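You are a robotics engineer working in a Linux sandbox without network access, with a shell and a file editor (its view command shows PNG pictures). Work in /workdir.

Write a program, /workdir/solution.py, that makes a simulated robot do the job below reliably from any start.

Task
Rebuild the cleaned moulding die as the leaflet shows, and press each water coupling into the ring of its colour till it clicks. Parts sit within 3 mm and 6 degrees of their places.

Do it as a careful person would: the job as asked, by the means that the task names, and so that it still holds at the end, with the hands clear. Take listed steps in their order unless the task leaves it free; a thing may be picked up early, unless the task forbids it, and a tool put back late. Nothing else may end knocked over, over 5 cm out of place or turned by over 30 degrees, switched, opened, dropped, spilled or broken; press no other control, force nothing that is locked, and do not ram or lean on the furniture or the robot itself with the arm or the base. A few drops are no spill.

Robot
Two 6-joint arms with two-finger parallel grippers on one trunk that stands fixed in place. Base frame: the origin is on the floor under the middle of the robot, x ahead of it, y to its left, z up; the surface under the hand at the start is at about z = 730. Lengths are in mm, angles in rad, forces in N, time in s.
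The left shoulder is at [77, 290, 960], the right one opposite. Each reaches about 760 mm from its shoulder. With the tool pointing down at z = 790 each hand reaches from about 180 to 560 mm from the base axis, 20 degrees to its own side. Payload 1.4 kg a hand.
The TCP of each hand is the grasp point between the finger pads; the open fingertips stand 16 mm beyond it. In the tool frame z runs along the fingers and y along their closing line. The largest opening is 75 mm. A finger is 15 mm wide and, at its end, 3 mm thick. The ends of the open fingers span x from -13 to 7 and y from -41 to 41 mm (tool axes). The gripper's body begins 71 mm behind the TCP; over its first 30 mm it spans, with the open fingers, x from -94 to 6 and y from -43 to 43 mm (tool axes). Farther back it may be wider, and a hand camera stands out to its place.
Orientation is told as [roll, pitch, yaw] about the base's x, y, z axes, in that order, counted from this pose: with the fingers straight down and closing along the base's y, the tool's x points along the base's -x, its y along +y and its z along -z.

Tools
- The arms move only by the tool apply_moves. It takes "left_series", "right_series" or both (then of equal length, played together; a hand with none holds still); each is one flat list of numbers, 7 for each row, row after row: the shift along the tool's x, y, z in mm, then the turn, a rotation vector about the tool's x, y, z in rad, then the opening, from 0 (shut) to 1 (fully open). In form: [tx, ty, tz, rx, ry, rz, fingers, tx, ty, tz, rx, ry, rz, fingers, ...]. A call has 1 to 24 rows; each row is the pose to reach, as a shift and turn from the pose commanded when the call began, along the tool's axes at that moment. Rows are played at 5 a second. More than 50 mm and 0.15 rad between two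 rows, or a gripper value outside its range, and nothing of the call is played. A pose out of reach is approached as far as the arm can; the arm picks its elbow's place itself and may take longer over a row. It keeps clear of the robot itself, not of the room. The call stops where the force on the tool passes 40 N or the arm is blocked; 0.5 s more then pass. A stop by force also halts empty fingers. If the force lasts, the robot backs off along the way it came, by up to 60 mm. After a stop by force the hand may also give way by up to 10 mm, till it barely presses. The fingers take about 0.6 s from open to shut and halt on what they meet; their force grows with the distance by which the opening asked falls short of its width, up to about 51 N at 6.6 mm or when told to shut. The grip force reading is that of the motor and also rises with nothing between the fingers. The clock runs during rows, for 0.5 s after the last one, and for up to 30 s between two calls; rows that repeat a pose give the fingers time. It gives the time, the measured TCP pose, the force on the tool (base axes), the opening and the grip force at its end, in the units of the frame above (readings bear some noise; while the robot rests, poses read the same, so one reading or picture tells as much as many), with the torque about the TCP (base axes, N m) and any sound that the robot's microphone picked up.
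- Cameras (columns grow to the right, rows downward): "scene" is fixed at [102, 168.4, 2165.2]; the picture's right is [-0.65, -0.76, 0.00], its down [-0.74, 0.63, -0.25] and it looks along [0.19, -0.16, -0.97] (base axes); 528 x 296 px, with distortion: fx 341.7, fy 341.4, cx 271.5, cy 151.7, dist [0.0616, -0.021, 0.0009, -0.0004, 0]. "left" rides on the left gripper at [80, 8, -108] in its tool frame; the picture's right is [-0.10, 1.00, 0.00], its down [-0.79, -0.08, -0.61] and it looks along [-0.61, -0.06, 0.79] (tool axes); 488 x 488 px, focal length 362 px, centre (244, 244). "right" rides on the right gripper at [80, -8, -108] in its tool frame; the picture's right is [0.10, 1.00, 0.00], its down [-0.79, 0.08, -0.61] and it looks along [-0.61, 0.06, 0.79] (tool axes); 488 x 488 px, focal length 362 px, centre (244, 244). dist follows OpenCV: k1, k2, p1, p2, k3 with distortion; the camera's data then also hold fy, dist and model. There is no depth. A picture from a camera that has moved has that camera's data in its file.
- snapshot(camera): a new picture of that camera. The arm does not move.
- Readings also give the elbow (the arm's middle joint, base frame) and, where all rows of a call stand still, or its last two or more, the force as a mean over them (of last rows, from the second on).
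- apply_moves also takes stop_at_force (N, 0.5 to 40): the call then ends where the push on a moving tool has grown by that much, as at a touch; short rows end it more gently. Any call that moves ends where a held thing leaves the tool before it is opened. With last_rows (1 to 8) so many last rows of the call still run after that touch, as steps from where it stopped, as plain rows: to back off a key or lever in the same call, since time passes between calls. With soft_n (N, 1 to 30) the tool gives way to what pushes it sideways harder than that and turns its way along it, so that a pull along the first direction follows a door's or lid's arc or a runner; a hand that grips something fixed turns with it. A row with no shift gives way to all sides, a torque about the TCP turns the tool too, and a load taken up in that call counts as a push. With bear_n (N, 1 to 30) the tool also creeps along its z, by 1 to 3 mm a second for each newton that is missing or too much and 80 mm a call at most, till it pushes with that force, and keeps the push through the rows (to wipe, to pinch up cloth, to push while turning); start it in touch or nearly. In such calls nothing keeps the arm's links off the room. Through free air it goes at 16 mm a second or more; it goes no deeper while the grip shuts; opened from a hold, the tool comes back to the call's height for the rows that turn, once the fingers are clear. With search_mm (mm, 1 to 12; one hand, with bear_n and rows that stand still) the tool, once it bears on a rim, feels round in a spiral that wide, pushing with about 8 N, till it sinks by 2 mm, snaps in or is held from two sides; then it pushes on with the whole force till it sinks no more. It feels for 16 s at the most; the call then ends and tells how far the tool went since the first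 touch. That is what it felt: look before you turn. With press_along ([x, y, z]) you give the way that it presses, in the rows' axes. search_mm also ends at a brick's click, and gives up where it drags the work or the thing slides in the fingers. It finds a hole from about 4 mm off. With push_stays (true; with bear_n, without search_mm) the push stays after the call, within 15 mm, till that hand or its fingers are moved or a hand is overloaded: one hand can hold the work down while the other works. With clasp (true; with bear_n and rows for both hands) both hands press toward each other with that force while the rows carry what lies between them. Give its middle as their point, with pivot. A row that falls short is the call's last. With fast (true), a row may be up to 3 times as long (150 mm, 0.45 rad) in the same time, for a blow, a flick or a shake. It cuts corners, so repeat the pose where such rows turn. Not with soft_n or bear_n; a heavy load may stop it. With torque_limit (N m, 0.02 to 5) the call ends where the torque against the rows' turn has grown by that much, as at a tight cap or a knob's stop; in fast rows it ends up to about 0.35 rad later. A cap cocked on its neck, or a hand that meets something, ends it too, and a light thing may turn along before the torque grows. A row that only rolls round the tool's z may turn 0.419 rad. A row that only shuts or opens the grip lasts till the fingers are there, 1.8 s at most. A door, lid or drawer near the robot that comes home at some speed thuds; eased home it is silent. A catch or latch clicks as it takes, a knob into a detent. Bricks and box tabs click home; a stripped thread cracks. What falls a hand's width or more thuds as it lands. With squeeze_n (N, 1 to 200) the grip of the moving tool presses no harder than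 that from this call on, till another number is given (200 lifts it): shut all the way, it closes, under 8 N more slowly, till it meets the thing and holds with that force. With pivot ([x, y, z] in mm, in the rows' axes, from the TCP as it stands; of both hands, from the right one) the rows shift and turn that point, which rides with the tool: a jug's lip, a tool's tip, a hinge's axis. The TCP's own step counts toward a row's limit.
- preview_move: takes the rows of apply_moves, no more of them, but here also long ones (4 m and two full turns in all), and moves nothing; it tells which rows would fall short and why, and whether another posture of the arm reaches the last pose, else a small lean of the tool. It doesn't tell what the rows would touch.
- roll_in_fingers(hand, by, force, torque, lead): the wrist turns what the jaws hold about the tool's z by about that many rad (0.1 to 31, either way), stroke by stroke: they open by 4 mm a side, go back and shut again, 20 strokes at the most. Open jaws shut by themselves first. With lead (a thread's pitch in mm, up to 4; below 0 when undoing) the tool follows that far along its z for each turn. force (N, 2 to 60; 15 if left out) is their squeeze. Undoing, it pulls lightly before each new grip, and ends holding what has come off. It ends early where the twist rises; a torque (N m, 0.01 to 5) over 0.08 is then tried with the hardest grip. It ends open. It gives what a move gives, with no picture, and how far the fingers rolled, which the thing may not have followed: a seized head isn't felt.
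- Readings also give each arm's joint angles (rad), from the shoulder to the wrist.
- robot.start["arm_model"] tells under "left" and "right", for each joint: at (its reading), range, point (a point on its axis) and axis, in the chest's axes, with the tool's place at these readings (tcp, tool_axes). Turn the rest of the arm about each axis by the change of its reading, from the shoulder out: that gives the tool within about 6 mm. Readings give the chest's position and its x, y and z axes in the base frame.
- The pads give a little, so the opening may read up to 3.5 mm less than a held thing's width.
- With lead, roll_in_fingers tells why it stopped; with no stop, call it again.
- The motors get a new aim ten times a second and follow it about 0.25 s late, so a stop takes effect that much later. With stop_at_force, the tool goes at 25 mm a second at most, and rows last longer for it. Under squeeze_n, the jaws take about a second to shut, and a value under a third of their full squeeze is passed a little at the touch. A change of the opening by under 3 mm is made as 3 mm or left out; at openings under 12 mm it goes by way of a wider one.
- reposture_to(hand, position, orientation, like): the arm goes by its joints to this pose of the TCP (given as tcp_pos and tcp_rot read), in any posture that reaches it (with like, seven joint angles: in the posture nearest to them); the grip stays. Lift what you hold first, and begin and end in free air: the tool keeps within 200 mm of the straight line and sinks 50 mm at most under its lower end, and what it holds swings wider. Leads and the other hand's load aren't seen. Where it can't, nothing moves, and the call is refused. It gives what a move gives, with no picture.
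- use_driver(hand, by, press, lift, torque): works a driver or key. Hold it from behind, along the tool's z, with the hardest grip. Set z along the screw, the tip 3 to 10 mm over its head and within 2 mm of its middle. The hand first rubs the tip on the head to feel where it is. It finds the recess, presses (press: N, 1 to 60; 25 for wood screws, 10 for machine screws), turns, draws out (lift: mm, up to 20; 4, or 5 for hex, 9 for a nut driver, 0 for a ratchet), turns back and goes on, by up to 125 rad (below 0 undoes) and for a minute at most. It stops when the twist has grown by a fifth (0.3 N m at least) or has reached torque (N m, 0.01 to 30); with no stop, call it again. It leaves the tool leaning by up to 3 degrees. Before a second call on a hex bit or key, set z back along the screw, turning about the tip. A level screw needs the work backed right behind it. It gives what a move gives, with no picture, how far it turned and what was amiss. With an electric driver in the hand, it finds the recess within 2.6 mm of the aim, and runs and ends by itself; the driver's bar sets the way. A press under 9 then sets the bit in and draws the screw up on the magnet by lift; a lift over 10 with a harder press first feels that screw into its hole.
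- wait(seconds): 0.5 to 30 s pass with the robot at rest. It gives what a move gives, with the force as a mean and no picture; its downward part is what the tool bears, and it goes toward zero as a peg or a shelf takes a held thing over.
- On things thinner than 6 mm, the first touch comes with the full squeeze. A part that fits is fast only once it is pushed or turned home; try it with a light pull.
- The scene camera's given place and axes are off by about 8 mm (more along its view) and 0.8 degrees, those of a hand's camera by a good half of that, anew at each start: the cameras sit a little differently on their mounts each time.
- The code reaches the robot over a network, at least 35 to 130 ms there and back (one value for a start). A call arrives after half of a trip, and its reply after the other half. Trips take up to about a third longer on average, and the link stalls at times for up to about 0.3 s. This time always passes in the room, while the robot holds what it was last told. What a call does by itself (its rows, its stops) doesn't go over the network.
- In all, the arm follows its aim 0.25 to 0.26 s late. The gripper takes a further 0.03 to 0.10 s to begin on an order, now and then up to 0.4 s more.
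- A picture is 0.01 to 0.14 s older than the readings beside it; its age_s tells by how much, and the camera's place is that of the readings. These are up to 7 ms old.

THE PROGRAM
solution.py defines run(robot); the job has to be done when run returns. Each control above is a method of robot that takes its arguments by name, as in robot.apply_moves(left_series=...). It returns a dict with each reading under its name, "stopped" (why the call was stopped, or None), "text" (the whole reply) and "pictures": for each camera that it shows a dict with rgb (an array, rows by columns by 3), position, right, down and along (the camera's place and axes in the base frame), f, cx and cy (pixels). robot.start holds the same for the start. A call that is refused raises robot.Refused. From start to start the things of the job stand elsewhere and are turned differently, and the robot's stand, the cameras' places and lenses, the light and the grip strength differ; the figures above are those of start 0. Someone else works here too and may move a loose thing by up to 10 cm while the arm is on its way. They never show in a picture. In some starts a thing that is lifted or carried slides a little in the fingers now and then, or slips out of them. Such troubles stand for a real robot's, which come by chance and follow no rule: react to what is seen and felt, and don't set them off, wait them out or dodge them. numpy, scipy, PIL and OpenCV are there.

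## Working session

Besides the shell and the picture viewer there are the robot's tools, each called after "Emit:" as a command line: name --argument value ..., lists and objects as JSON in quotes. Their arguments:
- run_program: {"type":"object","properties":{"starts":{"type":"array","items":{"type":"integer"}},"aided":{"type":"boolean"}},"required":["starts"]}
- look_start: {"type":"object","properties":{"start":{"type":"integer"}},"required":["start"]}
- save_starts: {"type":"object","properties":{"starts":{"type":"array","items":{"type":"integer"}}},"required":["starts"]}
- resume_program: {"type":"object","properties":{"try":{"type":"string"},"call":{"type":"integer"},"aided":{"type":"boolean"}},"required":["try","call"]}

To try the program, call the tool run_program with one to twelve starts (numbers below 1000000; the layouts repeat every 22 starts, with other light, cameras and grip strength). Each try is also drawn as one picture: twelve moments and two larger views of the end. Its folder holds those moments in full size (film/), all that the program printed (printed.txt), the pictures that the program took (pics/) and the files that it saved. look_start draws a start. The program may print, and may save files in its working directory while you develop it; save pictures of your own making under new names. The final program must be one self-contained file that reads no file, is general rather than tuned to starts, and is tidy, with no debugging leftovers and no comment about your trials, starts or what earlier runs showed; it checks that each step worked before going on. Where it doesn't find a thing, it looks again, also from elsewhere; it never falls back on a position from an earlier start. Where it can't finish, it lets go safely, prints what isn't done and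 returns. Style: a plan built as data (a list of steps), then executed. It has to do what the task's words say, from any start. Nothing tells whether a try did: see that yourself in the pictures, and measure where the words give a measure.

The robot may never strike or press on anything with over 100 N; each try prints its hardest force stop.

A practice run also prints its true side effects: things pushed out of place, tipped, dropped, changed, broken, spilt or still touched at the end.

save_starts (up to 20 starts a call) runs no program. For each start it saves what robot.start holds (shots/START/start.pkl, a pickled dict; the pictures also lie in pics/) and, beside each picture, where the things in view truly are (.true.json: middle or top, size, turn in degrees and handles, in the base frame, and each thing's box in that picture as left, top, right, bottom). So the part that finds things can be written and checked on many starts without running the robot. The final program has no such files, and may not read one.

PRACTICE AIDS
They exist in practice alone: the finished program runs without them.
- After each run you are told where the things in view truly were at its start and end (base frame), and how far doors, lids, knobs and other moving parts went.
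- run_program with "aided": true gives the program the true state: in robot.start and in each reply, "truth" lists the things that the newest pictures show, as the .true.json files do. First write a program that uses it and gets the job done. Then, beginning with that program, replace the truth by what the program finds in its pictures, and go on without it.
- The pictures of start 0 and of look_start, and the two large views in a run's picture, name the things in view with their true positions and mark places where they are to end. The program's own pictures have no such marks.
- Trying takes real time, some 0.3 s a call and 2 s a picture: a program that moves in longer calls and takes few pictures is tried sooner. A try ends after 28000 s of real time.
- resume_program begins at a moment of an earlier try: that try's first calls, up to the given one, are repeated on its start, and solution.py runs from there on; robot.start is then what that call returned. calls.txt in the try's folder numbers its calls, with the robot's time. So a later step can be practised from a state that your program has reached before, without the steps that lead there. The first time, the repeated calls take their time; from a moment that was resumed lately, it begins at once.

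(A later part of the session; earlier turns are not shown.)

Emit:
run_program --starts '[3,4,15,18,19,2,0,1]' --aided true

```text
start 3: the program ran to its end; ended at 568 s after 342 calls; force stops 0; side effects: half insert copper is still touched; picture: runs/018_start3/film.png
truly, at the start (base frame, mm): copper insert middle [328.0, 130.0, 753.0], turned -90.0 degrees; short core pin middle [448.0, 289.0, 754.0], turned -55.0 degrees; tall core pin middle [424.0, 123.0, 761.0], turned 131.0 degrees; steel insert middle [328.0, 290.0, 753.0], turned -90.0 degrees; short core pin middle [395.0, 348.0, 746.0], turned 157.0 degrees; tall core pin middle [585.0, 215.0, 736.0], turned -96.0 degrees; brass insert middle [448.0, 336.0, 753.0], turned 8.0 degrees; short core pin middle [482.0, 105.0, 754.0], turned 148.0 degrees; tall core pin middle [565.0, 294.0, 753.0], turned -137.0 degrees; thick guide pillar middle [537.0, -225.0, 774.0], turned 109.0 degrees; guide pillar middle [449.0, -347.0, 774.0], turned -62.0 degrees; guide pillar middle [605.0, -87.0, 740.0], turned -88.0 degrees; guide pillar middle [531.0, -443.0, 774.0], turned -128.0 degrees; lock block middle [441.0, -408.0, 753.0], turned 10.0 degrees; lock block middle [457.0, -509.0, 750.0], turned -148.0 degrees; sprue bush middle [465.0, -301.0, 756.0], turned 13.0 degrees
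truly, at the end (base frame, mm): copper insert middle [426.0, -25.0, 789.0], turned -90.0 degrees; tall core pin middle [424.0, 123.0, 761.0], turned 131.0 degrees; steel insert middle [328.0, 290.0, 753.0], turned -90.0 degrees; short core pin middle [395.0, 348.0, 746.0], turned 157.0 degrees; tall core pin middle [585.0, 215.0, 736.0], turned -96.0 degrees; brass insert middle [448.0, 336.0, 753.0], turned 8.0 degrees; short core pin middle [482.0, 105.0, 754.0], turned 148.0 degrees; tall core pin middle [565.0, 294.0, 753.0], turned -137.0 degrees; thick guide pillar middle [537.0, -225.0, 774.0], turned 109.0 degrees; guide pillar middle [449.0, -347.0, 774.0], turned -62.0 degrees; guide pillar middle [605.0, -87.0, 740.0], turned -88.0 degrees; guide pillar middle [531.0, -443.0, 774.0], turned -128.0 degrees; lock block middle [441.0, -408.0, 753.0], turned 10.0 degrees; lock block middle [457.0, -510.0, 750.0], turned -147.0 degrees; sprue bush middle [453.0, -301.0, 749.0], turned 25.0 degrees; blue water coupling middle [573.0, -286.0, 738.0], turned 131.0 degrees
, in g
    r=f(*a,**k)
  File "solution.py", line 1213, in play
    self.reply = self.robot.apply_moves(**self.rows(commands[:count]), **options)
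                 ~~~~~~~~~~~~~~~~~~~~~~^^^^^^^^^^^^^^^^^^^^^^^^^^^^^^^^^^^^^^^^^^
  File "solution.py", line 2062, in f
    if time.time()-T0>LIMIT: raise TimeoutError('LIMIT')
                             ^^^^^^^^^^^^^^^^^^^^^^^^^^^
TimeoutError: LIMIT

 real 902 cpu 40 MB 335

start 4: the program ran to its end; ended at 584 s after 347 calls; force stops 0; side effects: none; picture: runs/018_start4/film.png
truly, at the start (base frame, mm): copper insert middle [378.0, 280.0, 753.0], turned -90.0 degrees; short core pin middle [558.0, 248.0, 754.0], turned -77.0 degrees; steel insert middle [617.0, 327.0, 751.0], turned 68.0 degrees; brass insert middle [525.0, 496.0, 752.0], turned 8.0 degrees; tall core pin middle [280.0, 209.0, 753.0], turned -10.0 degrees; thick guide pillar middle [505.0, -233.0, 774.0], turned -23.0 degrees; guide pillar middle [665.0, -164.0, 766.0], turned -10.0 degrees; guide pillar middle [482.0, -96.0, 774.0], turned 66.0 degrees; guide pillar middle [546.0, -336.0, 774.0], turned -141.0 degrees; lock block middle [373.0, -220.0, 753.0], turned -90.0 degrees; lock block middle [373.0, -280.0, 753.0], turned -90.0 degrees; sprue bush middle [589.0, -92.0, 753.0], turned -86.0 degrees; blue water coupling middle [549.0, -164.0, 757.0], turned 175.0 degrees; red water coupling middle [539.0, -98.0, 747.0], turned -154.0 degrees; red water coupling middle [502.0, -337.0, 746.0], turned -66.0 degrees; blue water coupling middle [589.0, -263.0, 746.0], turned 51.0 degrees
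truly, at the end (base frame, mm): copper insert middle [378.0, 280.0, 753.0], turned -90.0 degrees; steel insert middle [618.0, 327.0, 751.0], turned 69.0 degrees; brass insert middle [525.0, 498.0, 751.0], turned 6.0 degrees; thick guide pillar middle [505.0, -233.0, 774.0], turned -23.0 degrees; guide pillar middle [665.0, -164.0, 766.0], turned -10.0 degrees; guide pillar middle [482.0, -96.0, 774.0], turned 66.0 degrees; guide pillar middle [546.0, -336.0, 774.0], turned -141.0 degrees; lock block middle [373.0, -220.0, 753.0], turned -90.0 degrees; lock block middle [477.0, 178.0, 774.0], turned -90.0 degrees; sprue bush middle [589.0, -92.0, 753.0], turned -86.0 degrees; blue water coupling middle [549.0, -164.0, 757.0], turned 175.0 degrees; red water coupling middle [539.0, -98.0, 747.0], turned -154.0 degrees; red water coupling middle [502.0, -337.0, 746.0], turned -66.0 degrees; blue water coupling middle [589.0, -263.0, 746.0], turned 51.0 degrees; die plate middle [478.0, 70.0, 755.0], turned -90.0 degrees; mould kit board middle [448.0, 70.0, 744.0], turned -90.0 degrees
on.py", line 2085, in g
    r=f(*a,**k)
  File "solution.py", line 1262, in go
    if "fall short" not in self.robot.preview_move(**self.rows(some))["text"]:
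                           ~~~~~~~~~~~~~~~~~~~~~~~^^^^^^^^^^^^^^^^^^^
  File "solution.py", line 2062, in f
    if time.time()-T0>LIMIT: raise TimeoutError('LIMIT')
                             ^^^^^^^^^^^^^^^^^^^^^^^^^^^
TimeoutError: LIMIT

+ real 903 cpu 98 MB 792

start 15: the program ran to its end; ended at 579 s after 352 calls; force stops 0; side effects: half water2 is still touched; picture: runs/018_start15/film.png
truly, at the start (base frame, mm): copper insert middle [378.0, 180.0, 753.0], turned -90.0 degrees; tall core pin middle [549.0, 355.0, 761.0], turned -116.0 degrees; steel insert middle [482.0, 397.0, 752.0], turned -49.0 degrees; tall core pin middle [572.0, 308.0, 744.0], turned -93.0 degrees; brass insert middle [513.0, 137.0, 753.0], turned 99.0 degrees; short core pin middle [560.0, 227.0, 754.0], turned 33.0 degrees; tall core pin middle [573.0, 194.0, 761.0], turned 36.0 degrees; thick guide pillar middle [538.0, -340.0, 775.0], turned -90.0 degrees; guide pillar middle [553.0, -193.0, 774.0], turned -116.0 degrees; guide pillar middle [593.0, -244.0, 774.0], turned 110.0 degrees; guide pillar middle [547.0, -440.0, 774.0], turned 148.0 degrees; lock block middle [493.0, -191.0, 753.0], turned 110.0 degrees; lock block middle [492.0, -433.0, 753.0], turned -10.0 degrees; sprue bush middle [603.0, -352.0, 753.0], turned -36.0 degrees; blue water coupling middle [504.0, -285.0, 746.0], turned 36.0 degrees; red water coupling middle [605.0, -309.0, 747.0], turned -7.0 degrees
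truly, at the end (base frame, mm): copper insert middle [378.0, 180.0, 753.0], turned -90.0 degrees; short core pin middle [580.0, 337.0, 754.0], turned -127.0 degrees; tall core pin middle [549.0, 355.0, 761.0], turned -116.0 degrees; steel insert middle [482.0, 398.0, 751.0], turned -50.0 degrees; short core pin middle [328.0, 398.0, 746.0], turned 106.0 degrees; tall core pin middle [572.0, 308.0, 744.0], turned -93.0 degrees; brass insert middle [513.0, 137.0, 753.0], turned 99.0 degrees; thick guide pillar middle [538.0, -340.0, 775.0], turned -90.0 degrees; guide pillar middle [553.0, -193.0, 774.0], turned -116.0 degrees; guide pillar middle [593.0, -244.0, 774.0], turned 110.0 degrees; guide pillar middle [547.0, -440.0, 774.0], turned 148.0 degrees; lock block middle [493.0, -191.0, 753.0], turned 110.0 degrees; lock block middle [492.0, -433.0, 753.0], turned -10.0 degrees; sprue bush middle [424.0, -30.0, 770.0], turned 47.0 degrees; blue water coupling middle [504.0, -285.0, 746.0], turned 36.0 degrees; red water coupling middle [605.0, -309.0, 747.0], turned -7.0 degrees
, in g
    r=f(*a,**k)
  File "solution.py", line 1213, in play
    self.reply = self.robot.apply_moves(**self.rows(commands[:count]), **options)
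                 ~~~~~~~~~~~~~~~~~~~~~~^^^^^^^^^^^^^^^^^^^^^^^^^^^^^^^^^^^^^^^^^^
  File "solution.py", line 2062, in f
    if time.time()-T0>LIMIT: raise TimeoutError('LIMIT')
                             ^^^^^^^^^^^^^^^^^^^^^^^^^^^
TimeoutError: LIMIT

+ real 900 cpu 30 MB 336

start 18: the program ran to its end; ended at 557 s after 338 calls; force stops 0; side effects: half water1 is still touched; picture: runs/018_start18/film.png
truly, at the start (base frame, mm): copper insert middle [570.0, 122.0, 751.0], turned -139.0 degrees; tall core pin middle [443.0, 134.0, 761.0], turned 175.0 degrees; steel insert middle [291.0, 372.0, 753.0], turned -78.0 degrees; short core pin middle [498.0, 384.0, 754.0], turned -108.0 degrees; tall core pin middle [476.0, 130.0, 761.0], turned -149.0 degrees; brass insert middle [328.0, 260.0, 753.0], turned -90.0 degrees; short core pin middle [465.0, 182.0, 755.0], turned -19.0 degrees; tall core pin middle [381.0, 362.0, 761.0], turned -74.0 degrees; thick guide pillar middle [521.0, -353.0, 774.0], turned -170.0 degrees; guide pillar middle [520.0, -207.0, 774.0], turned 123.0 degrees; guide pillar middle [428.0, -203.0, 774.0], turned 18.0 degrees; guide pillar middle [551.0, -459.0, 766.0], turned 100.0 degrees; lock block middle [323.0, -320.0, 753.0], turned -90.0 degrees; lock block middle [450.0, -446.0, 753.0], turned 3.0 degrees; sprue bush middle [539.0, -87.0, 753.0], turned -118.0 degrees; blue water coupling middle [570.0, -144.0, 740.0], turned 2.0 degrees
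truly, at the end (base frame, mm): copper insert middle [571.0, 122.0, 751.0], turned -140.0 degrees; short core pin middle [527.0, 348.0, 754.0], turned -108.0 degrees; tall core pin middle [443.0, 134.0, 761.0], turned 175.0 degrees; steel insert middle [291.0, 372.0, 753.0], turned -78.0 degrees; short core pin middle [498.0, 384.0, 754.0], turned -108.0 degrees; tall core pin middle [476.0, 130.0, 761.0], turned -149.0 degrees; brass insert middle [328.0, 260.0, 753.0], turned -90.0 degrees; short core pin middle [460.0, 161.0, 744.0], turned -13.0 degrees; tall core pin middle [381.0, 362.0, 761.0], turned -74.0 degrees; thick guide pillar middle [521.0, -353.0, 774.0], turned -170.0 degrees; guide pillar middle [520.0, -207.0, 774.0], turned 123.0 degrees; guide pillar middle [551.0, -459.0, 766.0], turned 100.0 degrees; lock block middle [323.0, -320.0, 753.0], turned -90.0 degrees; lock block middle [450.0, -446.0, 753.0], turned 3.0 degrees; sprue bush middle [539.0, -87.0, 753.0], turned -118.0 degrees; blue water coupling middle [570.0, -145.0, 740.0], turned -39.0 degrees
, in g
    r=f(*a,**k)
  File "solution.py", line 1213, in play
    self.reply = self.robot.apply_moves(**self.rows(commands[:count]), **options)
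                 ~~~~~~~~~~~~~~~~~~~~~~^^^^^^^^^^^^^^^^^^^^^^^^^^^^^^^^^^^^^^^^^^
  File "solution.py", line 2062, in f
    if time.time()-T0>LIMIT: raise TimeoutError('LIMIT')
                             ^^^^^^^^^^^^^^^^^^^^^^^^^^^
TimeoutError: LIMIT

 real 908 cpu 31 MB 335

start 19: the program ran to its end; ended at 631 s after 379 calls; force stops 0; side effects: half pillar0 is still touched; picture: runs/018_start19/film.png
truly, at the start (base frame, mm): copper insert middle [528.0, 370.0, 753.0], turned 5.0 degrees; short core pin middle [553.0, 209.0, 754.0], turned 133.0 degrees; steel insert middle [240.0, 526.0, 753.0], turned -46.0 degrees; short core pin middle [472.0, 306.0, 754.0], turned -88.0 degrees; tall core pin middle [557.0, 316.0, 761.0], turned 168.0 degrees; brass insert middle [328.0, 410.0, 753.0], turned -90.0 degrees; short core pin middle [420.0, 289.0, 754.0], turned 148.0 degrees; tall core pin middle [548.0, 249.0, 761.0], turned 174.0 degrees; thick guide pillar middle [609.0, -64.0, 766.0], turned -25.0 degrees; guide pillar middle [605.0, -9.0, 766.0], turned 108.0 degrees; guide pillar middle [491.0, -55.0, 774.0], turned -10.0 degrees; guide pillar middle [554.0, -215.0, 774.0], turned 120.0 degrees; lock block middle [568.0, -146.0, 750.0], turned -81.0 degrees; lock block middle [450.0, -298.0, 753.0], turned 127.0 degrees; sprue bush middle [436.0, -64.0, 753.0], turned 171.0 degrees; blue water coupling middle [408.0, -140.0, 758.0], turned -90.0 degrees
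truly, at the end (base frame, mm): copper insert middle [528.0, 370.0, 753.0], turned 5.0 degrees; short core pin middle [553.0, 209.0, 754.0], turned 133.0 degrees; tall core pin middle [449.0, 534.0, 761.0], turned -131.0 degrees; steel insert middle [240.0, 526.0, 753.0], turned -46.0 degrees; short core pin middle [472.0, 306.0, 754.0], turned -88.0 degrees; tall core pin middle [557.0, 316.0, 761.0], turned 168.0 degrees; brass insert middle [328.0, 410.0, 753.0], turned -90.0 degrees; short core pin middle [420.0, 289.0, 754.0], turned 148.0 degrees; tall core pin middle [548.0, 249.0, 761.0], turned 174.0 degrees; thick guide pillar middle [376.0, 231.0, 809.0], turned 12.0 degrees; guide pillar middle [605.0, -9.0, 766.0], turned 108.0 degrees; guide pillar middle [491.0, -55.0, 774.0], turned -10.0 degrees; guide pillar middle [554.0, -215.0, 774.0], turned 120.0 degrees; lock block middle [568.0, -146.0, 750.0], turned -83.0 degrees; lock block middle [450.0, -298.0, 753.0], turned 127.0 degrees; sprue bush middle [436.0, -64.0, 753.0], turned 171.0 degrees
, in g
    r=f(*a,**k)
  File "solution.py", line 1213, in play
    self.reply = self.robot.apply_moves(**self.rows(commands[:count]), **options)
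                 ~~~~~~~~~~~~~~~~~~~~~~^^^^^^^^^^^^^^^^^^^^^^^^^^^^^^^^^^^^^^^^^^
  File "solution.py", line 2062, in f
    if time.time()-T0>LIMIT: raise TimeoutError('LIMIT')
                             ^^^^^^^^^^^^^^^^^^^^^^^^^^^
TimeoutError: LIMIT

+ real 905 cpu 50 MB 371

start 2: the program ran to its end; ended at 540 s after 309 calls; force stops 0; side effects: half insert copper is still touched; picture: runs/018_start2/film.png
truly, at the start (base frame, mm): copper insert middle [278.0, 230.0, 753.0], turned -90.0 degrees; short core pin middle [307.0, 423.0, 754.0], turned -50.0 degrees; steel insert middle [482.0, 415.0, 753.0], turned 45.0 degrees; short core pin middle [235.0, 408.0, 754.0], turned -12.0 degrees; tall core pin middle [397.0, 433.0, 761.0], turned -12.0 degrees; brass insert middle [493.0, 227.0, 753.0], turned -164.0 degrees; short core pin middle [391.0, 201.0, 754.0], turned 152.0 degrees; tall core pin middle [362.0, 468.0, 736.0], turned 0.0 degrees; thick guide pillar middle [407.0, -248.0, 774.0], turned 53.0 degrees; guide pillar middle [503.0, -285.0, 774.0], turned -70.0 degrees; guide pillar middle [475.0, -157.0, 774.0], turned 0.0 degrees; guide pillar middle [473.0, -384.0, 774.0], turned 162.0 degrees; lock block middle [273.0, -270.0, 753.0], turned -90.0 degrees; lock block middle [507.0, -346.0, 753.0], turned -90.0 degrees; sprue bush middle [273.0, -195.0, 754.0], turned -90.0 degrees; blue water coupling middle [494.0, -243.0, 747.0], turned -6.0 degrees
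truly, at the end (base frame, mm): copper insert middle [377.0, 84.0, 790.0], turned -90.0 degrees; short core pin middle [391.0, 201.0, 754.0], turned 152.0 degrees; thick guide pillar middle [407.0, -248.0, 774.0], turned 53.0 degrees; guide pillar middle [503.0, -285.0, 774.0], turned -70.0 degrees; guide pillar middle [475.0, -157.0, 774.0], turned 0.0 degrees; guide pillar middle [473.0, -384.0, 774.0], turned 162.0 degrees; lock block middle [273.0, -270.0, 753.0], turned -90.0 degrees; lock block middle [507.0, -346.0, 753.0], turned -90.0 degrees; sprue bush middle [273.0, -195.0, 754.0], turned -90.0 degrees; blue water coupling middle [494.0, -243.0, 747.0], turned -6.0 degrees; red water coupling middle [492.0, -119.0, 746.0], turned -78.0 degrees; red water coupling middle [402.0, -392.0, 746.0], turned -14.0 degrees; blue water coupling middle [504.0, -198.0, 746.0], turned -18.0 degrees; die plate middle [378.0, 20.0, 755.0], turned -90.0 degrees; mould kit board middle [348.0, 20.0, 744.0], turned -90.0 degrees; lens case middle [341.0, -547.0, 745.0], turned -90.0 degrees
, in g
    r=f(*a,**k)
  File "solution.py", line 1213, in play
    self.reply = self.robot.apply_moves(**self.rows(commands[:count]), **options)
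                 ~~~~~~~~~~~~~~~~~~~~~~^^^^^^^^^^^^^^^^^^^^^^^^^^^^^^^^^^^^^^^^^^
  File "solution.py", line 2062, in f
    if time.time()-T0>LIMIT: raise TimeoutError('LIMIT')
                             ^^^^^^^^^^^^^^^^^^^^^^^^^^^
TimeoutError: LIMIT

 real 901 cpu 25 MB 329

start 0: the program ran to its end; ended at 605 s after 356 calls; force stops 0; side effects: none; picture: runs/018_start0/film.png
truly, at the start (base frame, mm): copper insert middle [328.0, 180.0, 753.0], turned -90.0 degrees; short core pin middle [446.0, 126.0, 754.0], turned 155.0 degrees; tall core pin middle [486.0, 362.0, 761.0], turned 138.0 degrees; steel insert middle [387.0, 381.0, 753.0], turned 103.0 degrees; tall core pin middle [523.0, 176.0, 761.0], turned -25.0 degrees; brass insert middle [541.0, 267.0, 753.0], turned 38.0 degrees; tall core pin middle [522.0, 208.0, 761.0], turned 151.0 degrees; thick guide pillar middle [507.0, -189.0, 774.0], turned -173.0 degrees; guide pillar middle [546.0, -145.0, 774.0], turned -105.0 degrees; guide pillar middle [576.0, -227.0, 766.0], turned -102.0 degrees; guide pillar middle [550.0, -429.0, 774.0], turned 8.0 degrees; lock block middle [323.0, -320.0, 753.0], turned -90.0 degrees; lock block middle [323.0, -380.0, 753.0], turned -90.0 degrees; sprue bush middle [323.0, -245.0, 754.0], turned -90.0 degrees; blue water coupling middle [576.0, -279.0, 739.0], turned -47.0 degrees; red water coupling middle [532.0, -275.0, 747.0], turned 126.0 degrees
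truly, at the end (base frame, mm): copper insert middle [328.0, 180.0, 753.0], turned -90.0 degrees; short core pin middle [446.0, 126.0, 754.0], turned 155.0 degrees; steel insert middle [428.0, -30.0, 772.0], turned 90.0 degrees; brass insert middle [541.0, 267.0, 753.0], turned 38.0 degrees; thick guide pillar middle [507.0, -189.0, 774.0], turned -173.0 degrees; guide pillar middle [546.0, -145.0, 774.0], turned -105.0 degrees; guide pillar middle [576.0, -227.0, 766.0], turned -102.0 degrees; guide pillar middle [550.0, -429.0, 774.0], turned 8.0 degrees; lock block middle [323.0, -320.0, 753.0], turned -90.0 degrees; lock block middle [323.0, -380.0, 753.0], turned -90.0 degrees; sprue bush middle [323.0, -245.0, 754.0], turned -90.0 degrees; blue water coupling middle [577.0, -279.0, 738.0], turned -71.0 degrees; red water coupling middle [532.0, -276.0, 747.0], turned 126.0 degrees; red water coupling middle [453.0, -435.0, 746.0], turned -35.0 degrees; blue water coupling middle [463.0, -251.0, 746.0], turned -7.0 degrees; die plate middle [428.0, -30.0, 755.0], turned -90.0 degrees
, in g
    r=f(*a,**k)
  File "solution.py", line 1213, in play
    self.reply = self.robot.apply_moves(**self.rows(commands[:count]), **options)
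                 ~~~~~~~~~~~~~~~~~~~~~~^^^^^^^^^^^^^^^^^^^^^^^^^^^^^^^^^^^^^^^^^^
  File "solution.py", line 2062, in f
    if time.time()-T0>LIMIT: raise TimeoutError('LIMIT')
                             ^^^^^^^^^^^^^^^^^^^^^^^^^^^
TimeoutError: LIMIT

+ real 903 cpu 28 MB 333

start 1: the program ran to its end; ended at 601 s after 364 calls; force stops 0; side effects: half pillar3 is still touched; picture: runs/018_start1/film.png
truly, at the start (base frame, mm): copper insert middle [539.0, 229.0, 753.0], turned 35.0 degrees; tall core pin middle [411.0, 361.0, 761.0], turned -29.0 degrees; steel insert middle [475.0, 376.0, 753.0], turned -156.0 degrees; short core pin middle [341.0, 388.0, 754.0], turned 11.0 degrees; tall core pin middle [452.0, 180.0, 761.0], turned -5.0 degrees; brass insert middle [328.0, 260.0, 753.0], turned -90.0 degrees; tall core pin middle [256.0, 398.0, 753.0], turned -88.0 degrees; thick guide pillar middle [488.0, -340.0, 775.0], turned -90.0 degrees; guide pillar middle [533.0, -55.0, 774.0], turned -96.0 degrees; guide pillar middle [567.0, -182.0, 766.0], turned -12.0 degrees; guide pillar middle [448.0, -383.0, 774.0], turned -118.0 degrees; lock block middle [536.0, -338.0, 753.0], turned 8.0 degrees; lock block middle [458.0, -441.0, 753.0], turned -53.0 degrees; sprue bush middle [567.0, -287.0, 745.0], turned 115.0 degrees; blue water coupling middle [551.0, -108.0, 746.0], turned -60.0 degrees; red water coupling middle [462.0, -198.0, 747.0], turned -75.0 degrees
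truly, at the end (base frame, mm): copper insert middle [539.0, 229.0, 753.0], turned 35.0 degrees; short core pin middle [262.0, 357.0, 754.0], turned 80.0 degrees; tall core pin middle [411.0, 361.0, 761.0], turned -29.0 degrees; steel insert middle [475.0, 376.0, 753.0], turned -156.0 degrees; short core pin middle [341.0, 388.0, 754.0], turned 11.0 degrees; tall core pin middle [452.0, 180.0, 761.0], turned -5.0 degrees; brass insert middle [328.0, 260.0, 753.0], turned -90.0 degrees; short core pin middle [555.0, 74.0, 754.0], turned 63.0 degrees; tall core pin middle [256.0, 398.0, 753.0], turned -88.0 degrees; thick guide pillar middle [488.0, -340.0, 775.0], turned -90.0 degrees; guide pillar middle [533.0, -55.0, 774.0], turned -96.0 degrees; guide pillar middle [567.0, -182.0, 766.0], turned -12.0 degrees; guide pillar middle [483.0, -134.0, 829.0], turned -95.0 degrees; lock block middle [536.0, -338.0, 753.0], turned 8.0 degrees; lock block middle [428.0, -138.0, 774.0], turned 90.0 degrees; sprue bush middle [567.0, -287.0, 745.0], turned 115.0 degrees
on.py", line 2085, in g
    r=f(*a,**k)
  File "solution.py", line 1262, in go
    if "fall short" not in self.robot.preview_move(**self.rows(some))["text"]:
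                           ~~~~~~~~~~~~~~~~~~~~~~~^^^^^^^^^^^^^^^^^^^
  File "solution.py", line 2062, in f
    if time.time()-T0>LIMIT: raise TimeoutError('LIMIT')
                             ^^^^^^^^^^^^^^^^^^^^^^^^^^^
TimeoutError: LIMIT

+ real 900 cpu 38 MB 333
```

```bash
cd /workdir && for s in 3 4 15 18 19 2 0 1; do echo == $s; grep -h 'STEP\|TAP\|PRESS\|PULL\|PRINT\|enter\|brought\|fit hand' runs/018_start$s/log.txt | sed 's/^\[[0-9]* [0-9]*s\] *//; s/\.0\b//g; s/ F \[.*//; s/fit hand.*ERR/ERR/; s/ real.*//' | cut -c1-150 | grep -v Error; done; grep -h KEYS runs/018*/log.txt | head -1
```

```text
== 3
STEP 0 copper insert 0 60
ERR [0.9 0.2 -1.5] tilt 0/1
brought [0 60 -1] lean +0.27 early 0
TAP (1.5, 0) [1.3 -0]d-1.9 [2.2 -0.4]d2.3 [1.8 0.5]d7.8
TAP (0, 1.5) [1.2 1.2]d2.7 [1.2 1.1]d5.8
TAP (-1.5, 0) [0 -0]d1.7 [0.3 -0.1]d4.2
TAP (0, -1.5) [0.3 -0.3]d-6.6 [0.6 -1.6]d1.8 [2 -3.1]d1.4 [1.2 -2.4]d1.5 [1.8 -0.9]d1.9
TAP (2.5, 0) [3.9 -1.6]d-2.9 [0.8 0.5]d6.6
TAP (0, 2.5) [-1.2 4.1]d-0.4 [0.8 3.1]d1.3 [1.9 2.1]d0.7 [2.7 1.3]d1.3 [2.2 2.5]d0.2
TAP (-2.5, 0) [-3.7 1.3]d-1.1 [-2.4 0.4]d1.4 [0.5 -0.7]d2.5 [0.2 -1.5]d0.7 [-0.4 -0.5]d-0.1
TAP (0, -2.5) [0.9 -1.4]d-6.2 [2 -3]d1.7 [1.7 -1.7]d2.3 [-0 -1.5]d10.7
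TAP (2.8, 2.8) [3.6 2.8]d-0.3 [3.2 2.6]d1.2 [3.4 2.2]d1.3 [5.1 0.8]d1.6 [3.4 1.8]d0.2
TAP (-2.8, -2.8) [-4.2 -2.3]d-2.4 [-0.6 -5.1]d0.6 [-1 -5.3]d0.9 [-0.2 -4.6]d1.9 [-1.6 -3.8]d2
ERR [3.1 -0.6 -1.5] tilt 1/4
enter False tip xy off [0.9 -0.4] depth 2.5
PRINT the copper insert does not go in
ERR [2.5 -0.5 -2.3] tilt 1/3
brought [0 60 -1] lean +0.32 early 0
TAP (1.5, 0) [1.6 -0.2]d-2.8 [2.6 0.3]d3.9 [2.7 -0.2]d6
TAP (0, 1.5) [1.4 1.7]d1.1 [2 0.2]d3.1 [1.9 0.3]d5.1
TAP (-1.5, 0) [-2.4 0.8]d0 [-2 0.7]d2 [0.8 -0]d1.2 [1.7 -0.3]d3.3 [0.4 0.3]d0.8
TAP (0, -1.5) [-0.2 0.3]d-6.3 [1.8 -2.4]d2.5 [1.9 -1.3]d2.5 [1.5 -1.9]d2 [1.6 -1.9]d1.6
TAP (2.5, 0) [5.3 -2.8]d-3.3 [2.1 0.2]d7.5
TAP (0, 2.5) [-2 4.4]d1.6 [0 2.3]d1.6 [2.2 -0.1]d3.5 [2.2 2.5]d1.5 [2.6 2.3]d1.7
TAP (-2.5, 0) [-1.6 -0.2]d-1.1 [-1.8 -0.9]d1.7 [-1 -1]d1.7 [-0.8 -1.5]d1.1 [-1.4 0.3]d1.5
TAP (0, -2.5) [-0.3 -1]d-4.2 [2 -4]d2.2 [1.6 -4.8]d1.8 [2.2 -4.7]d1.9 [1.5 -4.8]d1.8
TAP (2.8, 2.8) [2.1 3.5]d1.1 [4 2.3]d1.8 [5.4 0.8]d1.5 [5.4 1.9]d0.7 [5 1.5]d0.1
    elif not self.enter(arm, load, tool, place):
  File "solution.py", line 2160, in enter
== 4
STEP 9 lock block 0 108
ERR [-0.3 -0.2 -0.7] tilt 1/1
brought [-165 -30 -20.1] lean -0.25 early 0
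ERR [0.6 0.9 -0.1] tilt 0/1
brought [0 108 -0.1] lean +0.01 early 0
TAP (1.5, 0) [0.4 0]d-1.1 [1.3 0.3]d3.9 [1.2 0.8]d5.7
TAP (0, 1.5) [2.8 -0.1]d-2.1 [1.3 1.1]d4 [0.8 1.3]d4.8
TAP (-1.5, 0) [-1.4 0.7]d-2.1 [0 -0.1]d2.8 [0.4 -0.2]d3 [0.4 -0.5]d4.5
TAP (0, -1.5) [0.4 -0.6]d-6.3 [1.7 -2.3]d0.7 [1.5 -2.1]d0.8 [1.8 -1.8]d0.6 [-0.1 -0.7]d7.9
TAP (2.5, 0) [4 -1.4]d-4.5 [3.5 -0.7]d0.7 [4.2 -0.3]d1.1 [5.6 0.8]d1 [7.3 -0.4]d1
TAP (0, 2.5) [-1 3.1]d0 [-0.9 3]d0.5 [-0.1 2.6]d0.5 [0.8 0.5]d5.5
TAP (-2.5, 0) [-3.7 -0]d-0.7 [-2.6 -0.5]d0.2 [-0.1 0.2]d2.6 [1.2 -0.5]d1.1 [-0.3 -0.2]d2.9
TAP (0, -2.5) [1.7 -2.4]d-6.2 [1.5 -3.2]d0.7 [1.3 -2.8]d0.8 [1.9 -2.5]d0.9 [1 -3.7]d0.8
TAP (2.8, 2.8) [4.3 2.7]d-0.4 [4.4 2.3]d0 [4 3]d0.4 [2.4 3.9]d0.6 [0.1 1.8]d4.9
TAP (-2.8, -2.8) [-5.4 -2.1]d-1.1 [-3 -3.2]d0.4 [-1.3 -3.2]d0.3 [0.1 -2.3]d0.7 [-0 -1.3]d1.5
enter True tip xy off [-0.6 -0.2] depth 14.8
STEP 12 blue water coupling 58 60
PRINT something is in the way at the blue water coupling
== 15
STEP 11 sprue bush -54 0
ERR [0.9 -0.3 0.2] tilt 1/1
brought [-54 0 -2.5] lean +0.38 early 0
TAP (1.5, 0) [-0.6 -0.5]d-0.9 [1.8 0]d4.1
TAP (0, 1.5) [2.4 2.3]d-2.3 [0.3 1.3]d3.4 [0.7 0.2]d6.1
TAP (-1.5, 0) [-0.3 0.1]d-2.5 [-0.2 1.3]d3.1 [0 0]d5.5
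TAP (0, -1.5) [1.8 0.7]d-3.6 [-1.1 -2]d0.3 [0.4 -0.2]d6.9
TAP (2.5, 0) [0 -0.3]d-1.7 [1.6 0.3]d6.9
TAP (0, 2.5) [1.1 2.5]d-0.7 [0.2 1.4]d4
TAP (-2.5, 0) [-3.1 -0.7]d-1.5 [-2.6 0.3]d0.3 [-0.1 2.9]d0.6 [0.4 3.7]d0.5 [0.2 0.4]d6.3
TAP (0, -2.5) [1.7 -0.7]d-4.6 [-0.3 -2]d0.5 [0.6 -0.1]d5.2
TAP (2.8, 2.8) [2.4 2.9]d-2.3 [3.3 3.6]d0.3 [6.5 5.2]d0.6 [10.3 8.1]d0.4 [11 8.3]d0.4
TAP (-2.8, -2.8) [-2 -2.3]d-0.7 [-3.2 -1.3]d0.2 [-1 -1.7]d0.6 [0.2 -0.3]d4.5
enter True tip xy off [-0 0.1] depth 18.5
STEP 13 red water coupling 58 20
ERR [-297.8 -68.3 61.2] tilt 1/90
brought [58 20 7] lean -0.26 early 0
TAP (1.5, 0) [0.8 -0.3]d-1 [1.4 0.1]d0.5 [4.8 2.5]d-1.8 [7.1 3.3]d-0.9 [4.1 5.4]d-0.6
TAP (0, 1.5) [0.5 3.7]d-1.3 [1 3.3]d-0.7 [1.8 2.2]d-1 [1.8 2.5]d-1 [0.3 0.2]d1.8
TAP (-1.5, 0) [-0.9 -0.5]d-0.9 [-0.9 0.3]d2.4 [-0.4 0.7]d-0.6 [-1.2 0.3]d6.1
TAP (0, -1.5) [1 -0.2]d-7.5 [0.2 -0.8]d3.5 [0.4 -0.4]d2.6 [2.8 0.4]d-0.6 [0.3 -0.7]d2.6
TAP (2.5, 0) [2.2 -0.5]d-5 [3.6 2.3]d-0.1 [4.7 2.7]d-0.6 [5.1 2.3]d-0.6 [8.6 5.4]d-0.4
TAP (0, 2.5) [-0.8 1.2]d0.3 [2.2 4.6]d-0.6 [2.1 4.7]d-0.4 [1.9 5.2]d-0.6 [0.5 5.2]d-0.5
TAP (-2.5, 0) [-3.2 0.5]d-1.1 [-1.8 1]d-0.9 [-0.6 -0.3]d2.3 [3.2 1]d-0.6 [-0.1 0.5]d0.5
TAP (0, -2.5) [1.3 -1.9]d-8.3 [-0.3 -1.4]d-0.5 [1.1 -1.4]d-0.3 [3.9 -2.4]d-0.5 [2.4 -2.3]d-0.2
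TAP (2.8, 2.8) [3.1 3]d-3.2 [6.7 4.4]d-0.5 [5.5 4.6]d-0.5 [6.9 6.2]d-0.3 [8.6 5.9]d-0.6
TAP (-2.8, -2.8) [-1.3 -1.3]d-0.9 [-0.1 -0.9]d3.5 [0.1 -1.7]d4.2
    if not self.enter(arm, load, shifted(tool, (place.depth - 7) * EZ), place):
  File "solution.py", line 2162, in enter
== 18
STEP 13 red water coupling 58 20
fit hand pic 180 share 0.88 d [-0.9 -0.1 -0.4] [0.1 0.5 -0] at [1 -0.1 14.1] 
fit hand pic 182 share 0.85 d [-0 0 0.1] [0 0.5 -0] at [1 -0 14.2] 
fit hand pic 184 share 0.83 d [-0.2 -0 0.2] [0.1 -0 -0] at [0.8 -0.1 14.3] 
brought [58 20 7] lean +0.28 early -0
TAP (1.5, 0) [1.4 0.1]d-2.7 [3.2 1]d0.6 [4.6 2.4]d0.5 [5.5 2.7]d0.6 [7.6 1.7]d0.6
TAP (0, 1.5) [1.2 1]d-0.7 [-0.6 0.4]d5.9
TAP (-1.5, 0) [-1.7 0.4]d0.1 [-2.3 -0.2]d0.6 [0.9 -0.3]d2.2 [-0.1 -0.3]d7.1
TAP (0, -1.5) [2.4 0.4]d-3.8 [0 -0.5]d10
TAP (2.5, 0) [1.1 -0.2]d-4.5 [3.3 1]d1 [4.3 1.8]d0.5 [5.7 2.8]d0.6 [11.1 2.9]d0.7
TAP (0, 2.5) [0.7 2.8]d0.1 [0.1 2.6]d0.6 [1.4 3.1]d0.3 [0.9 4.8]d0.5 [-0.9 1]d8.9
TAP (-2.5, 0) [-3.1 -0.4]d-0.8 [-4 -0.4]d0.8 [-0.9 2.6]d0.4 [-0.7 1.9]d0.5 [-1.6 2.5]d0.6
TAP (0, -2.5) [-0.7 -1.6]d-4.1 [0.7 -1.1]d4.1
TAP (2.8, 2.8) [1.5 2.3]d-2.4 [4.6 4]d0.8 [5.3 4.4]d0.7 [8.4 6.3]d0.7 [9.7 7.6]d0.7
TAP (-2.8, -2.8) [-1.9 -1.8]d0.1 [-2.6 -2.2]d1 [0.3 -1.2]d-1.4 [0.1 -0.8]d7.9
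enter True tip xy off [0.2 -0.2] depth 6.8
PRINT the right arm: stopped in row 3 (right hand): the arm was blocked; the commanded pose is now the measured one
fit hand pic 280 share 0.77 d [-0.2 0.2 0.1] [-0.1 0.2 0] at [0.6 0.2 14.5] 
brought [58 20 7] lean +0.28 early -0
TAP (1.5, 0) [1.8 0.2]d-6.4 [-0.1 0]d2.8 [0.5 0.1]d3.9 [1.7 0.7]d0.9 [2.6 -0.4]d1.2
TAP (0, 1.5) [-1.1 -0.4]d-1.6 [0.4 1.8]d2.2 [2.5 4.2]d1 [2.4 4.2]d0.9 [2.7 3.7]d1.1
TAP (-1.5, 0) [-1.6 0.1]d-2.8 [-0.4 1.2]d3.1 [-0.7 1]d5.5
TAP (0, -1.5) [2.6 1.2]d-5.1 [-0.2 0.1]d9.3
TAP (2.5, 0) [2.1 1.2]d-6 [1.1 -0.1]d2.7 [1 0.3]d7.2
TAP (0, 2.5) [0.2 1.4]d-2.2 [0.6 3.8]d1.6 [2.1 4.6]d1.1 [3.7 5.7]d1.3 [2.9 4.8]d1.2
TAP (-2.5, 0) [-3.9 -0.6]d0.1 [-1.6 1]d2.2 [1.7 2.8]d1 [-0.3 1.5]d1.2 [0.6 2.2]d-0.7
    if not self.enter(arm, load, shifted(tool, (place.depth - 7) * EZ), place):
  File "solution.py", line 2160, in enter
== 19
STEP 12 blue water coupling 58 60
fit hand pic 177 share 0.67 d [-0.3 0 -0.2] [0 -0 0] at [-1.5 0 15.5] 
brought [58 60 7] lean -0.26 early 0
TAP (1.5, 0) [-0.6 1.2]d-0.7 [1.4 -0.1]d1.3 [0.8 -0.4]d4.7
TAP (0, 1.5) [-0.1 0.5]d-0.4 [-0.2 0.7]d4.6
TAP (-1.5, 0) [-2 1.4]d-1 [-0.8 -0.1]d1.8 [-0.6 -0.2]d2.4 [0.6 0.3]d1.2 [1.6 2]d-0.2
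TAP (0, -1.5) [1.3 -0.4]d-7 [-0.2 -1.8]d4.7
TAP (2.5, 0) [4.1 -2.2]d-4.3 [2.5 -0.7]d0.5 [3.4 1.2]d0.5 [4.1 1.3]d0.8 [6 3.1]d0.8
TAP (0, 2.5) [-1.2 5.1]d0.3 [-1 4.3]d0.6 [0.9 2.4]d0.7 [-1 0.7]d7
TAP (-2.5, 0) [-3.4 -0.2]d-2.7 [-3 -0.2]d0.5 [-0.7 -0.6]d5
TAP (0, -2.5) [1 -2.3]d-3.8 [-0.2 -1.3]d8.1
TAP (2.8, 2.8) [0.6 2]d0.4 [3.6 4.2]d0.5 [5.8 3.6]d0.4 [6.6 4.9]d0.3 [0.8 1.5]d2
TAP (-2.8, -2.8) [-3 -2.6]d-1.8 [-1.7 -3.1]d0.4 [-0.5 -2.5]d0.4 [-1 -4.1]d0.5 [0.2 0.4]d0.5
enter True tip xy off [-0.6 -0.3] depth 11.4
PRESS 2:-0.5 4:0.1 6:0.8 7:1 8:1.4 13:2.1 15:2.5 19:3 21:3.6 23:4.9*: snap 25:6.6 28:7.4 29:11.7
PULL 0:0.5 -2:0.1 -4:-0.2 -5:-0.4 -5:-1.1 1:0.7
STEP 18 thick guide pillar -56 108
PRINT something is in the way at the thick guide pillar
ERR [0.9 -0.1 0.2] tilt 0/0
brought [-56 108 16] lean +0.66 early 0
TAP (1.5, 0) [0.9 0.6]d-1.5 [2.1 2.7]d0.3 [5.3 6.1]d0.2 [6 7.2]d0.2 [7.1 8.6]d0.3
TAP (0, 1.5) [4.3 5.6]d-5.7 [4.1 7.1]d0 [1.4 5.4]d0.4 [2.4 7.2]d0.5 [5.1 8.5]d0.1
TAP (-1.5, 0) [-1 -0.1]d1.4 [-1.5 0.5]d2.5 [-0.8 2.9]d-0.5 [0.3 5.1]d0.1 [-0.1 4.1]d0.3
    elif not self.enter(arm, load, tool, place):
  File "solution.py", line 2160, in enter
== 2
STEP 0 copper insert 0 60
ERR [-0.1 -0.4 -0.6] tilt 1/1
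brought [0 60 -1] lean +0.02 early 0
TAP (1.5, 0) [1.6 -0.3]d-2.9 [2.3 -0.6]d1 [2.8 -0.5]d0.8 [3.5 -0]d1 [0.4 -0.3]d7.4
TAP (0, 1.5) [-0.2 1.2]d0.9 [0.9 0.7]d1.8 [0.7 1.2]d5.9
TAP (-1.5, 0) [-1.6 1.2]d-1.9 [-0.8 -0.5]d3.6 [-0.6 0]d4.9
TAP (0, -1.5) [0.2 -1.7]d-4.5 [2.5 -2.5]d0.9 [2.6 -2.8]d0.7 [3.8 -1.9]d0.7 [0.1 -1.2]d7.2
TAP (2.5, 0) [3.1 -0.2]d-0.1 [3.9 -0.7]d0.4 [4.7 0.1]d0.4 [5.1 1.8]d0.7 [0.1 0.2]d4.7
TAP (0, 2.5) [-1 3.4]d-1.6 [1.9 2.2]d0.3 [2.8 2.4]d0.2 [2.6 2.9]d0.4 [0.6 0.8]d5.1
TAP (-2.5, 0) [-2.7 1]d-0.5 [-2.1 0]d0.6 [-2.1 0]d0.3 [-0.8 -0.1]d3.7 [-0.6 -0.6]d2.1
TAP (0, -2.5) [1.1 -2.3]d-5.9 [1.8 -2.9]d0.3 [2.3 -2.5]d0.7 [0.7 -3.8]d1.1 [-0.5 -1.3]d5.4
TAP (2.8, 2.8) [2.4 3.6]d-1.4 [2.8 3.7]d0.6 [3.1 3.3]d0.5 [4.2 3.5]d0.3 [-0.1 -0.6]d4.8
TAP (-2.8, -2.8) [-3.7 -3.2]d-2.3 [-0.2 -3.7]d1.2 [0.7 -3.4]d1.2 [0.5 -3.1]d1.1 [-0.1 -1.2]d4.8
ERR [0.8 0.3 -0.7] tilt 0/1
enter False tip xy off [5.3 0.5] depth 0.7
PRINT the copper insert does not go in
ERR [0.6 -0.6 -1.2] tilt 0/1
brought [0 60 -1] lean +0.02 early 0
TAP (1.5, 0) [0.6 1.1]d-1.1 [1.5 0.5]d1.4 [0.7 -0]d7.2
TAP (0, 1.5) [0.3 0.8]d-1.5 [-0.6 1.4]d5.5
TAP (-1.5, 0) [-2.1 0.6]d-2.1 [-1.4 0.1]d0.5 [0.3 -0.2]d3.5 [-0.2 0.4]d4.8
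TAP (0, -1.5) [-0.6 -0.4]d-4.3 [3.4 -3.8]d0.7 [3.9 -3.4]d0.8 [4.3 -3.1]d1 [0.6 -3.1]d1.6
TAP (2.5, 0) [3.5 -0.4]d-1.5 [4.3 -0.8]d0.5 [4.9 -0.6]d0.5 [6.1 0.7]d0.7 [0.7 -0.2]d5.8
    elif not self.enter(arm, load, tool, place):
  File "solution.py", line 2157, in enter
== 0
STEP 1 steel insert 0 0
ERR [1.3 -0.6 -1.4] tilt 1/1
brought [0 0 -1] lean +0.26 early 0
TAP (1.5, 0) [2.2 -0.9]d-4.4 [1.3 -0.3]d6
TAP (0, 1.5) [1.9 0.6]d-0.1 [0.5 -0.3]d5.8
TAP (-1.5, 0) [-3.2 1.7]d0.2 [-3.2 1.2]d0.8 [0.2 -0.2]d2.7 [-0.7 0]d1 [2.8 -1.9]d-1.1
TAP (0, -1.5) [2 -1.4]d-9 [2.3 -1.9]d1.6 [2.8 -1.5]d5.8
TAP (2.5, 0) [4.2 -0.7]d-3.4 [3.7 -0.5]d6.1
TAP (0, 2.5) [3 -0.6]d-1.9 [3.2 -1.1]d4.2
TAP (-2.5, 0) [2.3 -1.6]d-1.4 [2.4 -1.8]d3.3 [2.5 -1.6]d1 [2 -0.7]d-1.5 [1.6 -1.3]d-3.3
TAP (0, -2.5) [-5.2 3.1]d-5.5 [-4.9 3]d-3.6 [-3.8 1.7]d-4 [-1 -0.8]d-4.4 [-0.6 -3.7]d-4.6
TAP (2.8, 2.8) [0.6 4]d-6.6 [1.3 3.8]d-3.2 [2.2 3.7]d-3.1 [7.1 -0.8]d-3.2 [7.8 -0.7]d-3.4
TAP (-2.8, -2.8) [-0.1 -1.2]d-3.8 [0.3 -1.7]d-2.6 [0.1 -2.6]d-2.9 [0.7 -4]d-2.8 [2.9 -10.7]d-2.5
ERR [1.6 -0.7 -1.9] tilt 1/4
enter False tip xy off [1 -0.8] depth 2.9
PRINT the steel insert does not go in
ERR [1.2 0 -0.8] tilt 4/5
brought [0 0 -1] lean +0.39 early 0
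TAP (1.5, 0) [1.8 0.2]d-3.5 [1.6 0]d3.4 [0.8 -0.1]d7
TAP (0, 1.5) [0.1 0.9]d0.9 [1.1 0.8]d5.1
TAP (-1.5, 0) [-2 1.2]d-1 [0 -1.8]d1.4 [0.3 -0.5]d3.5 [0.1 -1.7]d1.8 [0.3 -0.2]d2.1
TAP (0, -1.5) [-0.1 -0.1]d-4.1 [2.2 -2.2]d1.4 [2.3 -2]d1.2 [-0.1 -0.9]d7.8
TAP (2.5, 0) [4.5 -3.5]d-3.4 [3.6 -2.4]d1.3 [2.7 -1.7]d1.5 [4.4 -1.4]d0.8 [1 -0.5]d6.2
TAP (0, 2.5) [-0.6 2.4]d-0.1 [-0.8 2.5]d1.2 [-0.4 2.7]d0.8 [2.6 1.9]d0.4 [0.7 3.4]d0.7
TAP (-2.5, 0) [-2.7 0.5]d-2.2 [-3.6 0.4]d1 [-1.5 -0.2]d0.8 [0.4 -0.1]d4.6
TAP (0, -2.5) [0.8 -2.1]d-5.8 [0.6 -1.5]d2.4 [0.2 -1.2]d7.1
TAP (2.8, 2.8) [1.9 2.1]d0.4 [2.8 1.7]d1.2 [2.8 1.9]d1.1 [3.9 4.4]d0.9 [4 2.9]d1
TAP (-2.8, -2.8) [-4.4 -1.7]d-1.9 [-0.9 -5.2]d0.7 [0.2 -4.2]d1.2 [2.1 -5]d1.2 [-0.5 -1.9]d2
enter True tip xy off [1 -2.2] depth 18
STEP 4 short core pin -12 0
== 1
STEP 10 lock block 0 -108
ERR [0.4 0.3 -2.2] tilt 1/1
brought [0 -108 -0.1] lean +0.01 early -0
TAP (1.5, 0) [1.9 0.1]d-2.1 [1.2 -0.2]d2.7 [-0.1 0.6]d9.5
TAP (0, 1.5) [-1.4 1.2]d2.2 [-0.8 1.5]d6.1
TAP (-1.5, 0) [-0.9 0.5]d-2.2 [-0.6 1.5]d6
TAP (0, -1.5) [2.6 1.5]d-3.7 [-0.5 -0]d6.6
TAP (2.5, 0) [1.9 -1.1]d-2.3 [4.2 0.7]d2 [4.1 0.6]d1.9 [5.1 0.1]d2.4 [5 0.8]d2.2
TAP (0, 2.5) [-0 2.6]d-0.8 [1.4 3.6]d2.1 [1.5 2.7]d1.9 [-0.7 0.6]d10.5
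TAP (-2.5, 0) [-3.7 0.3]d-0.3 [-2.8 0.6]d1.7 [-0.7 1.2]d2.4 [-1.4 0.5]d7.1
TAP (0, -2.5) [2.4 -0.7]d-5.3 [-0.8 -2.3]d1.8 [-0.5 -2.8]d1.7 [-0.8 -3.6]d1.9 [-0.6 -0.5]d7.3
TAP (2.8, 2.8) [3.7 3]d-2.7 [3.8 3.8]d2.4 [4.7 2.8]d1.8 [5 3.3]d2.1 [5.8 4.8]d2.4
TAP (-2.8, -2.8) [-3.6 -3.5]d-1 [-2 -2.6]d1.9 [-2.3 -2.2]d1.4 [-1.2 -0.3]d7.4
enter True tip xy off [-0.3 0.9] depth 14
STEP 17 guide pillar 56 -108
ERR [0.1 -0.6 0.2] tilt 1/0
brought [56 -108 16] lean -0.01 early 0
TAP (1.5, 0) [1.9 0.2]d-1.7 [2.9 0.4]d0.8 [3 0.9]d1 [4.6 2.1]d0.9 [4.5 3.6]d0.8
TAP (0, 1.5) [0.1 1.8]d0 [0.3 2.1]d0.7 [0.5 2.2]d0.9 [2.5 3.2]d0.7 [-0.4 -0.2]d9.8
TAP (-1.5, 0) [-1.2 0]d-0.4 [-2.1 0.1]d0.5 [0.1 -0.3]d3.7 [-0.7 0.1]d4.5
TAP (0, -1.5) [2.8 -0.6]d-5.9 [-1.5 -1.5]d0.7 [-0.4 -1.5]d6.3
TAP (2.5, 0) [1.7 -0]d-3.3 [4.3 1]d0.9 [3.8 0.8]d1 [4 1.6]d1 [7 4.5]d1.1
TAP (0, 2.5) [-0.6 3]d-0.8 [-0.2 3.5]d0.9 [1.7 3.7]d1 [2.2 3.7]d0.9 [-0 0]d7.2
TAP (-2.5, 0) [-3.1 -0.9]d-0.6 [-2.9 0.5]d0.7 [-0.9 0.6]d4.3
TAP (0, -2.5) [0.5 -1.9]d-3.5 [0.5 -0.9]d4.8
TAP (2.8, 2.8) [3.4 3.4]d-4.3 [4 2.9]d0.7 [3.6 3.6]d1 [5.5 3.4]d1 [8.6 7]d0.9
TAP (-2.8, -2.8) [-3.4 -3.1]d0.3 [-3.1 -2.6]d0.6 [-1.6 -2]d0.8 [-0.4 -1.3]d5.3
ERR [0.1 -0 -0.6] tilt 6/5
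enter False tip xy off [5 3.8] depth 0.4
PRINT the guide pillar does not go in
[272 425s] KEYS ['stopped', 'text', 'time', 'left_tcp_pos', 'left_tcp_rot', 'left_wrist_force', 'left_ft_torque', 'left_finger_gap', 'left_grip_force', 'left_joint angles', 'left_elbow', 'right_tcp_pos', 'right_tcp_rot', 'right_wrist_force', 'right_ft_torque', 'right_finger_gap', 'right_grip_force', 'right_joint angles', 'right_elbow', "left joints allow a turn about the tool's z of", 'chest position', 'chest axes', 'truth', 'pictures']
```

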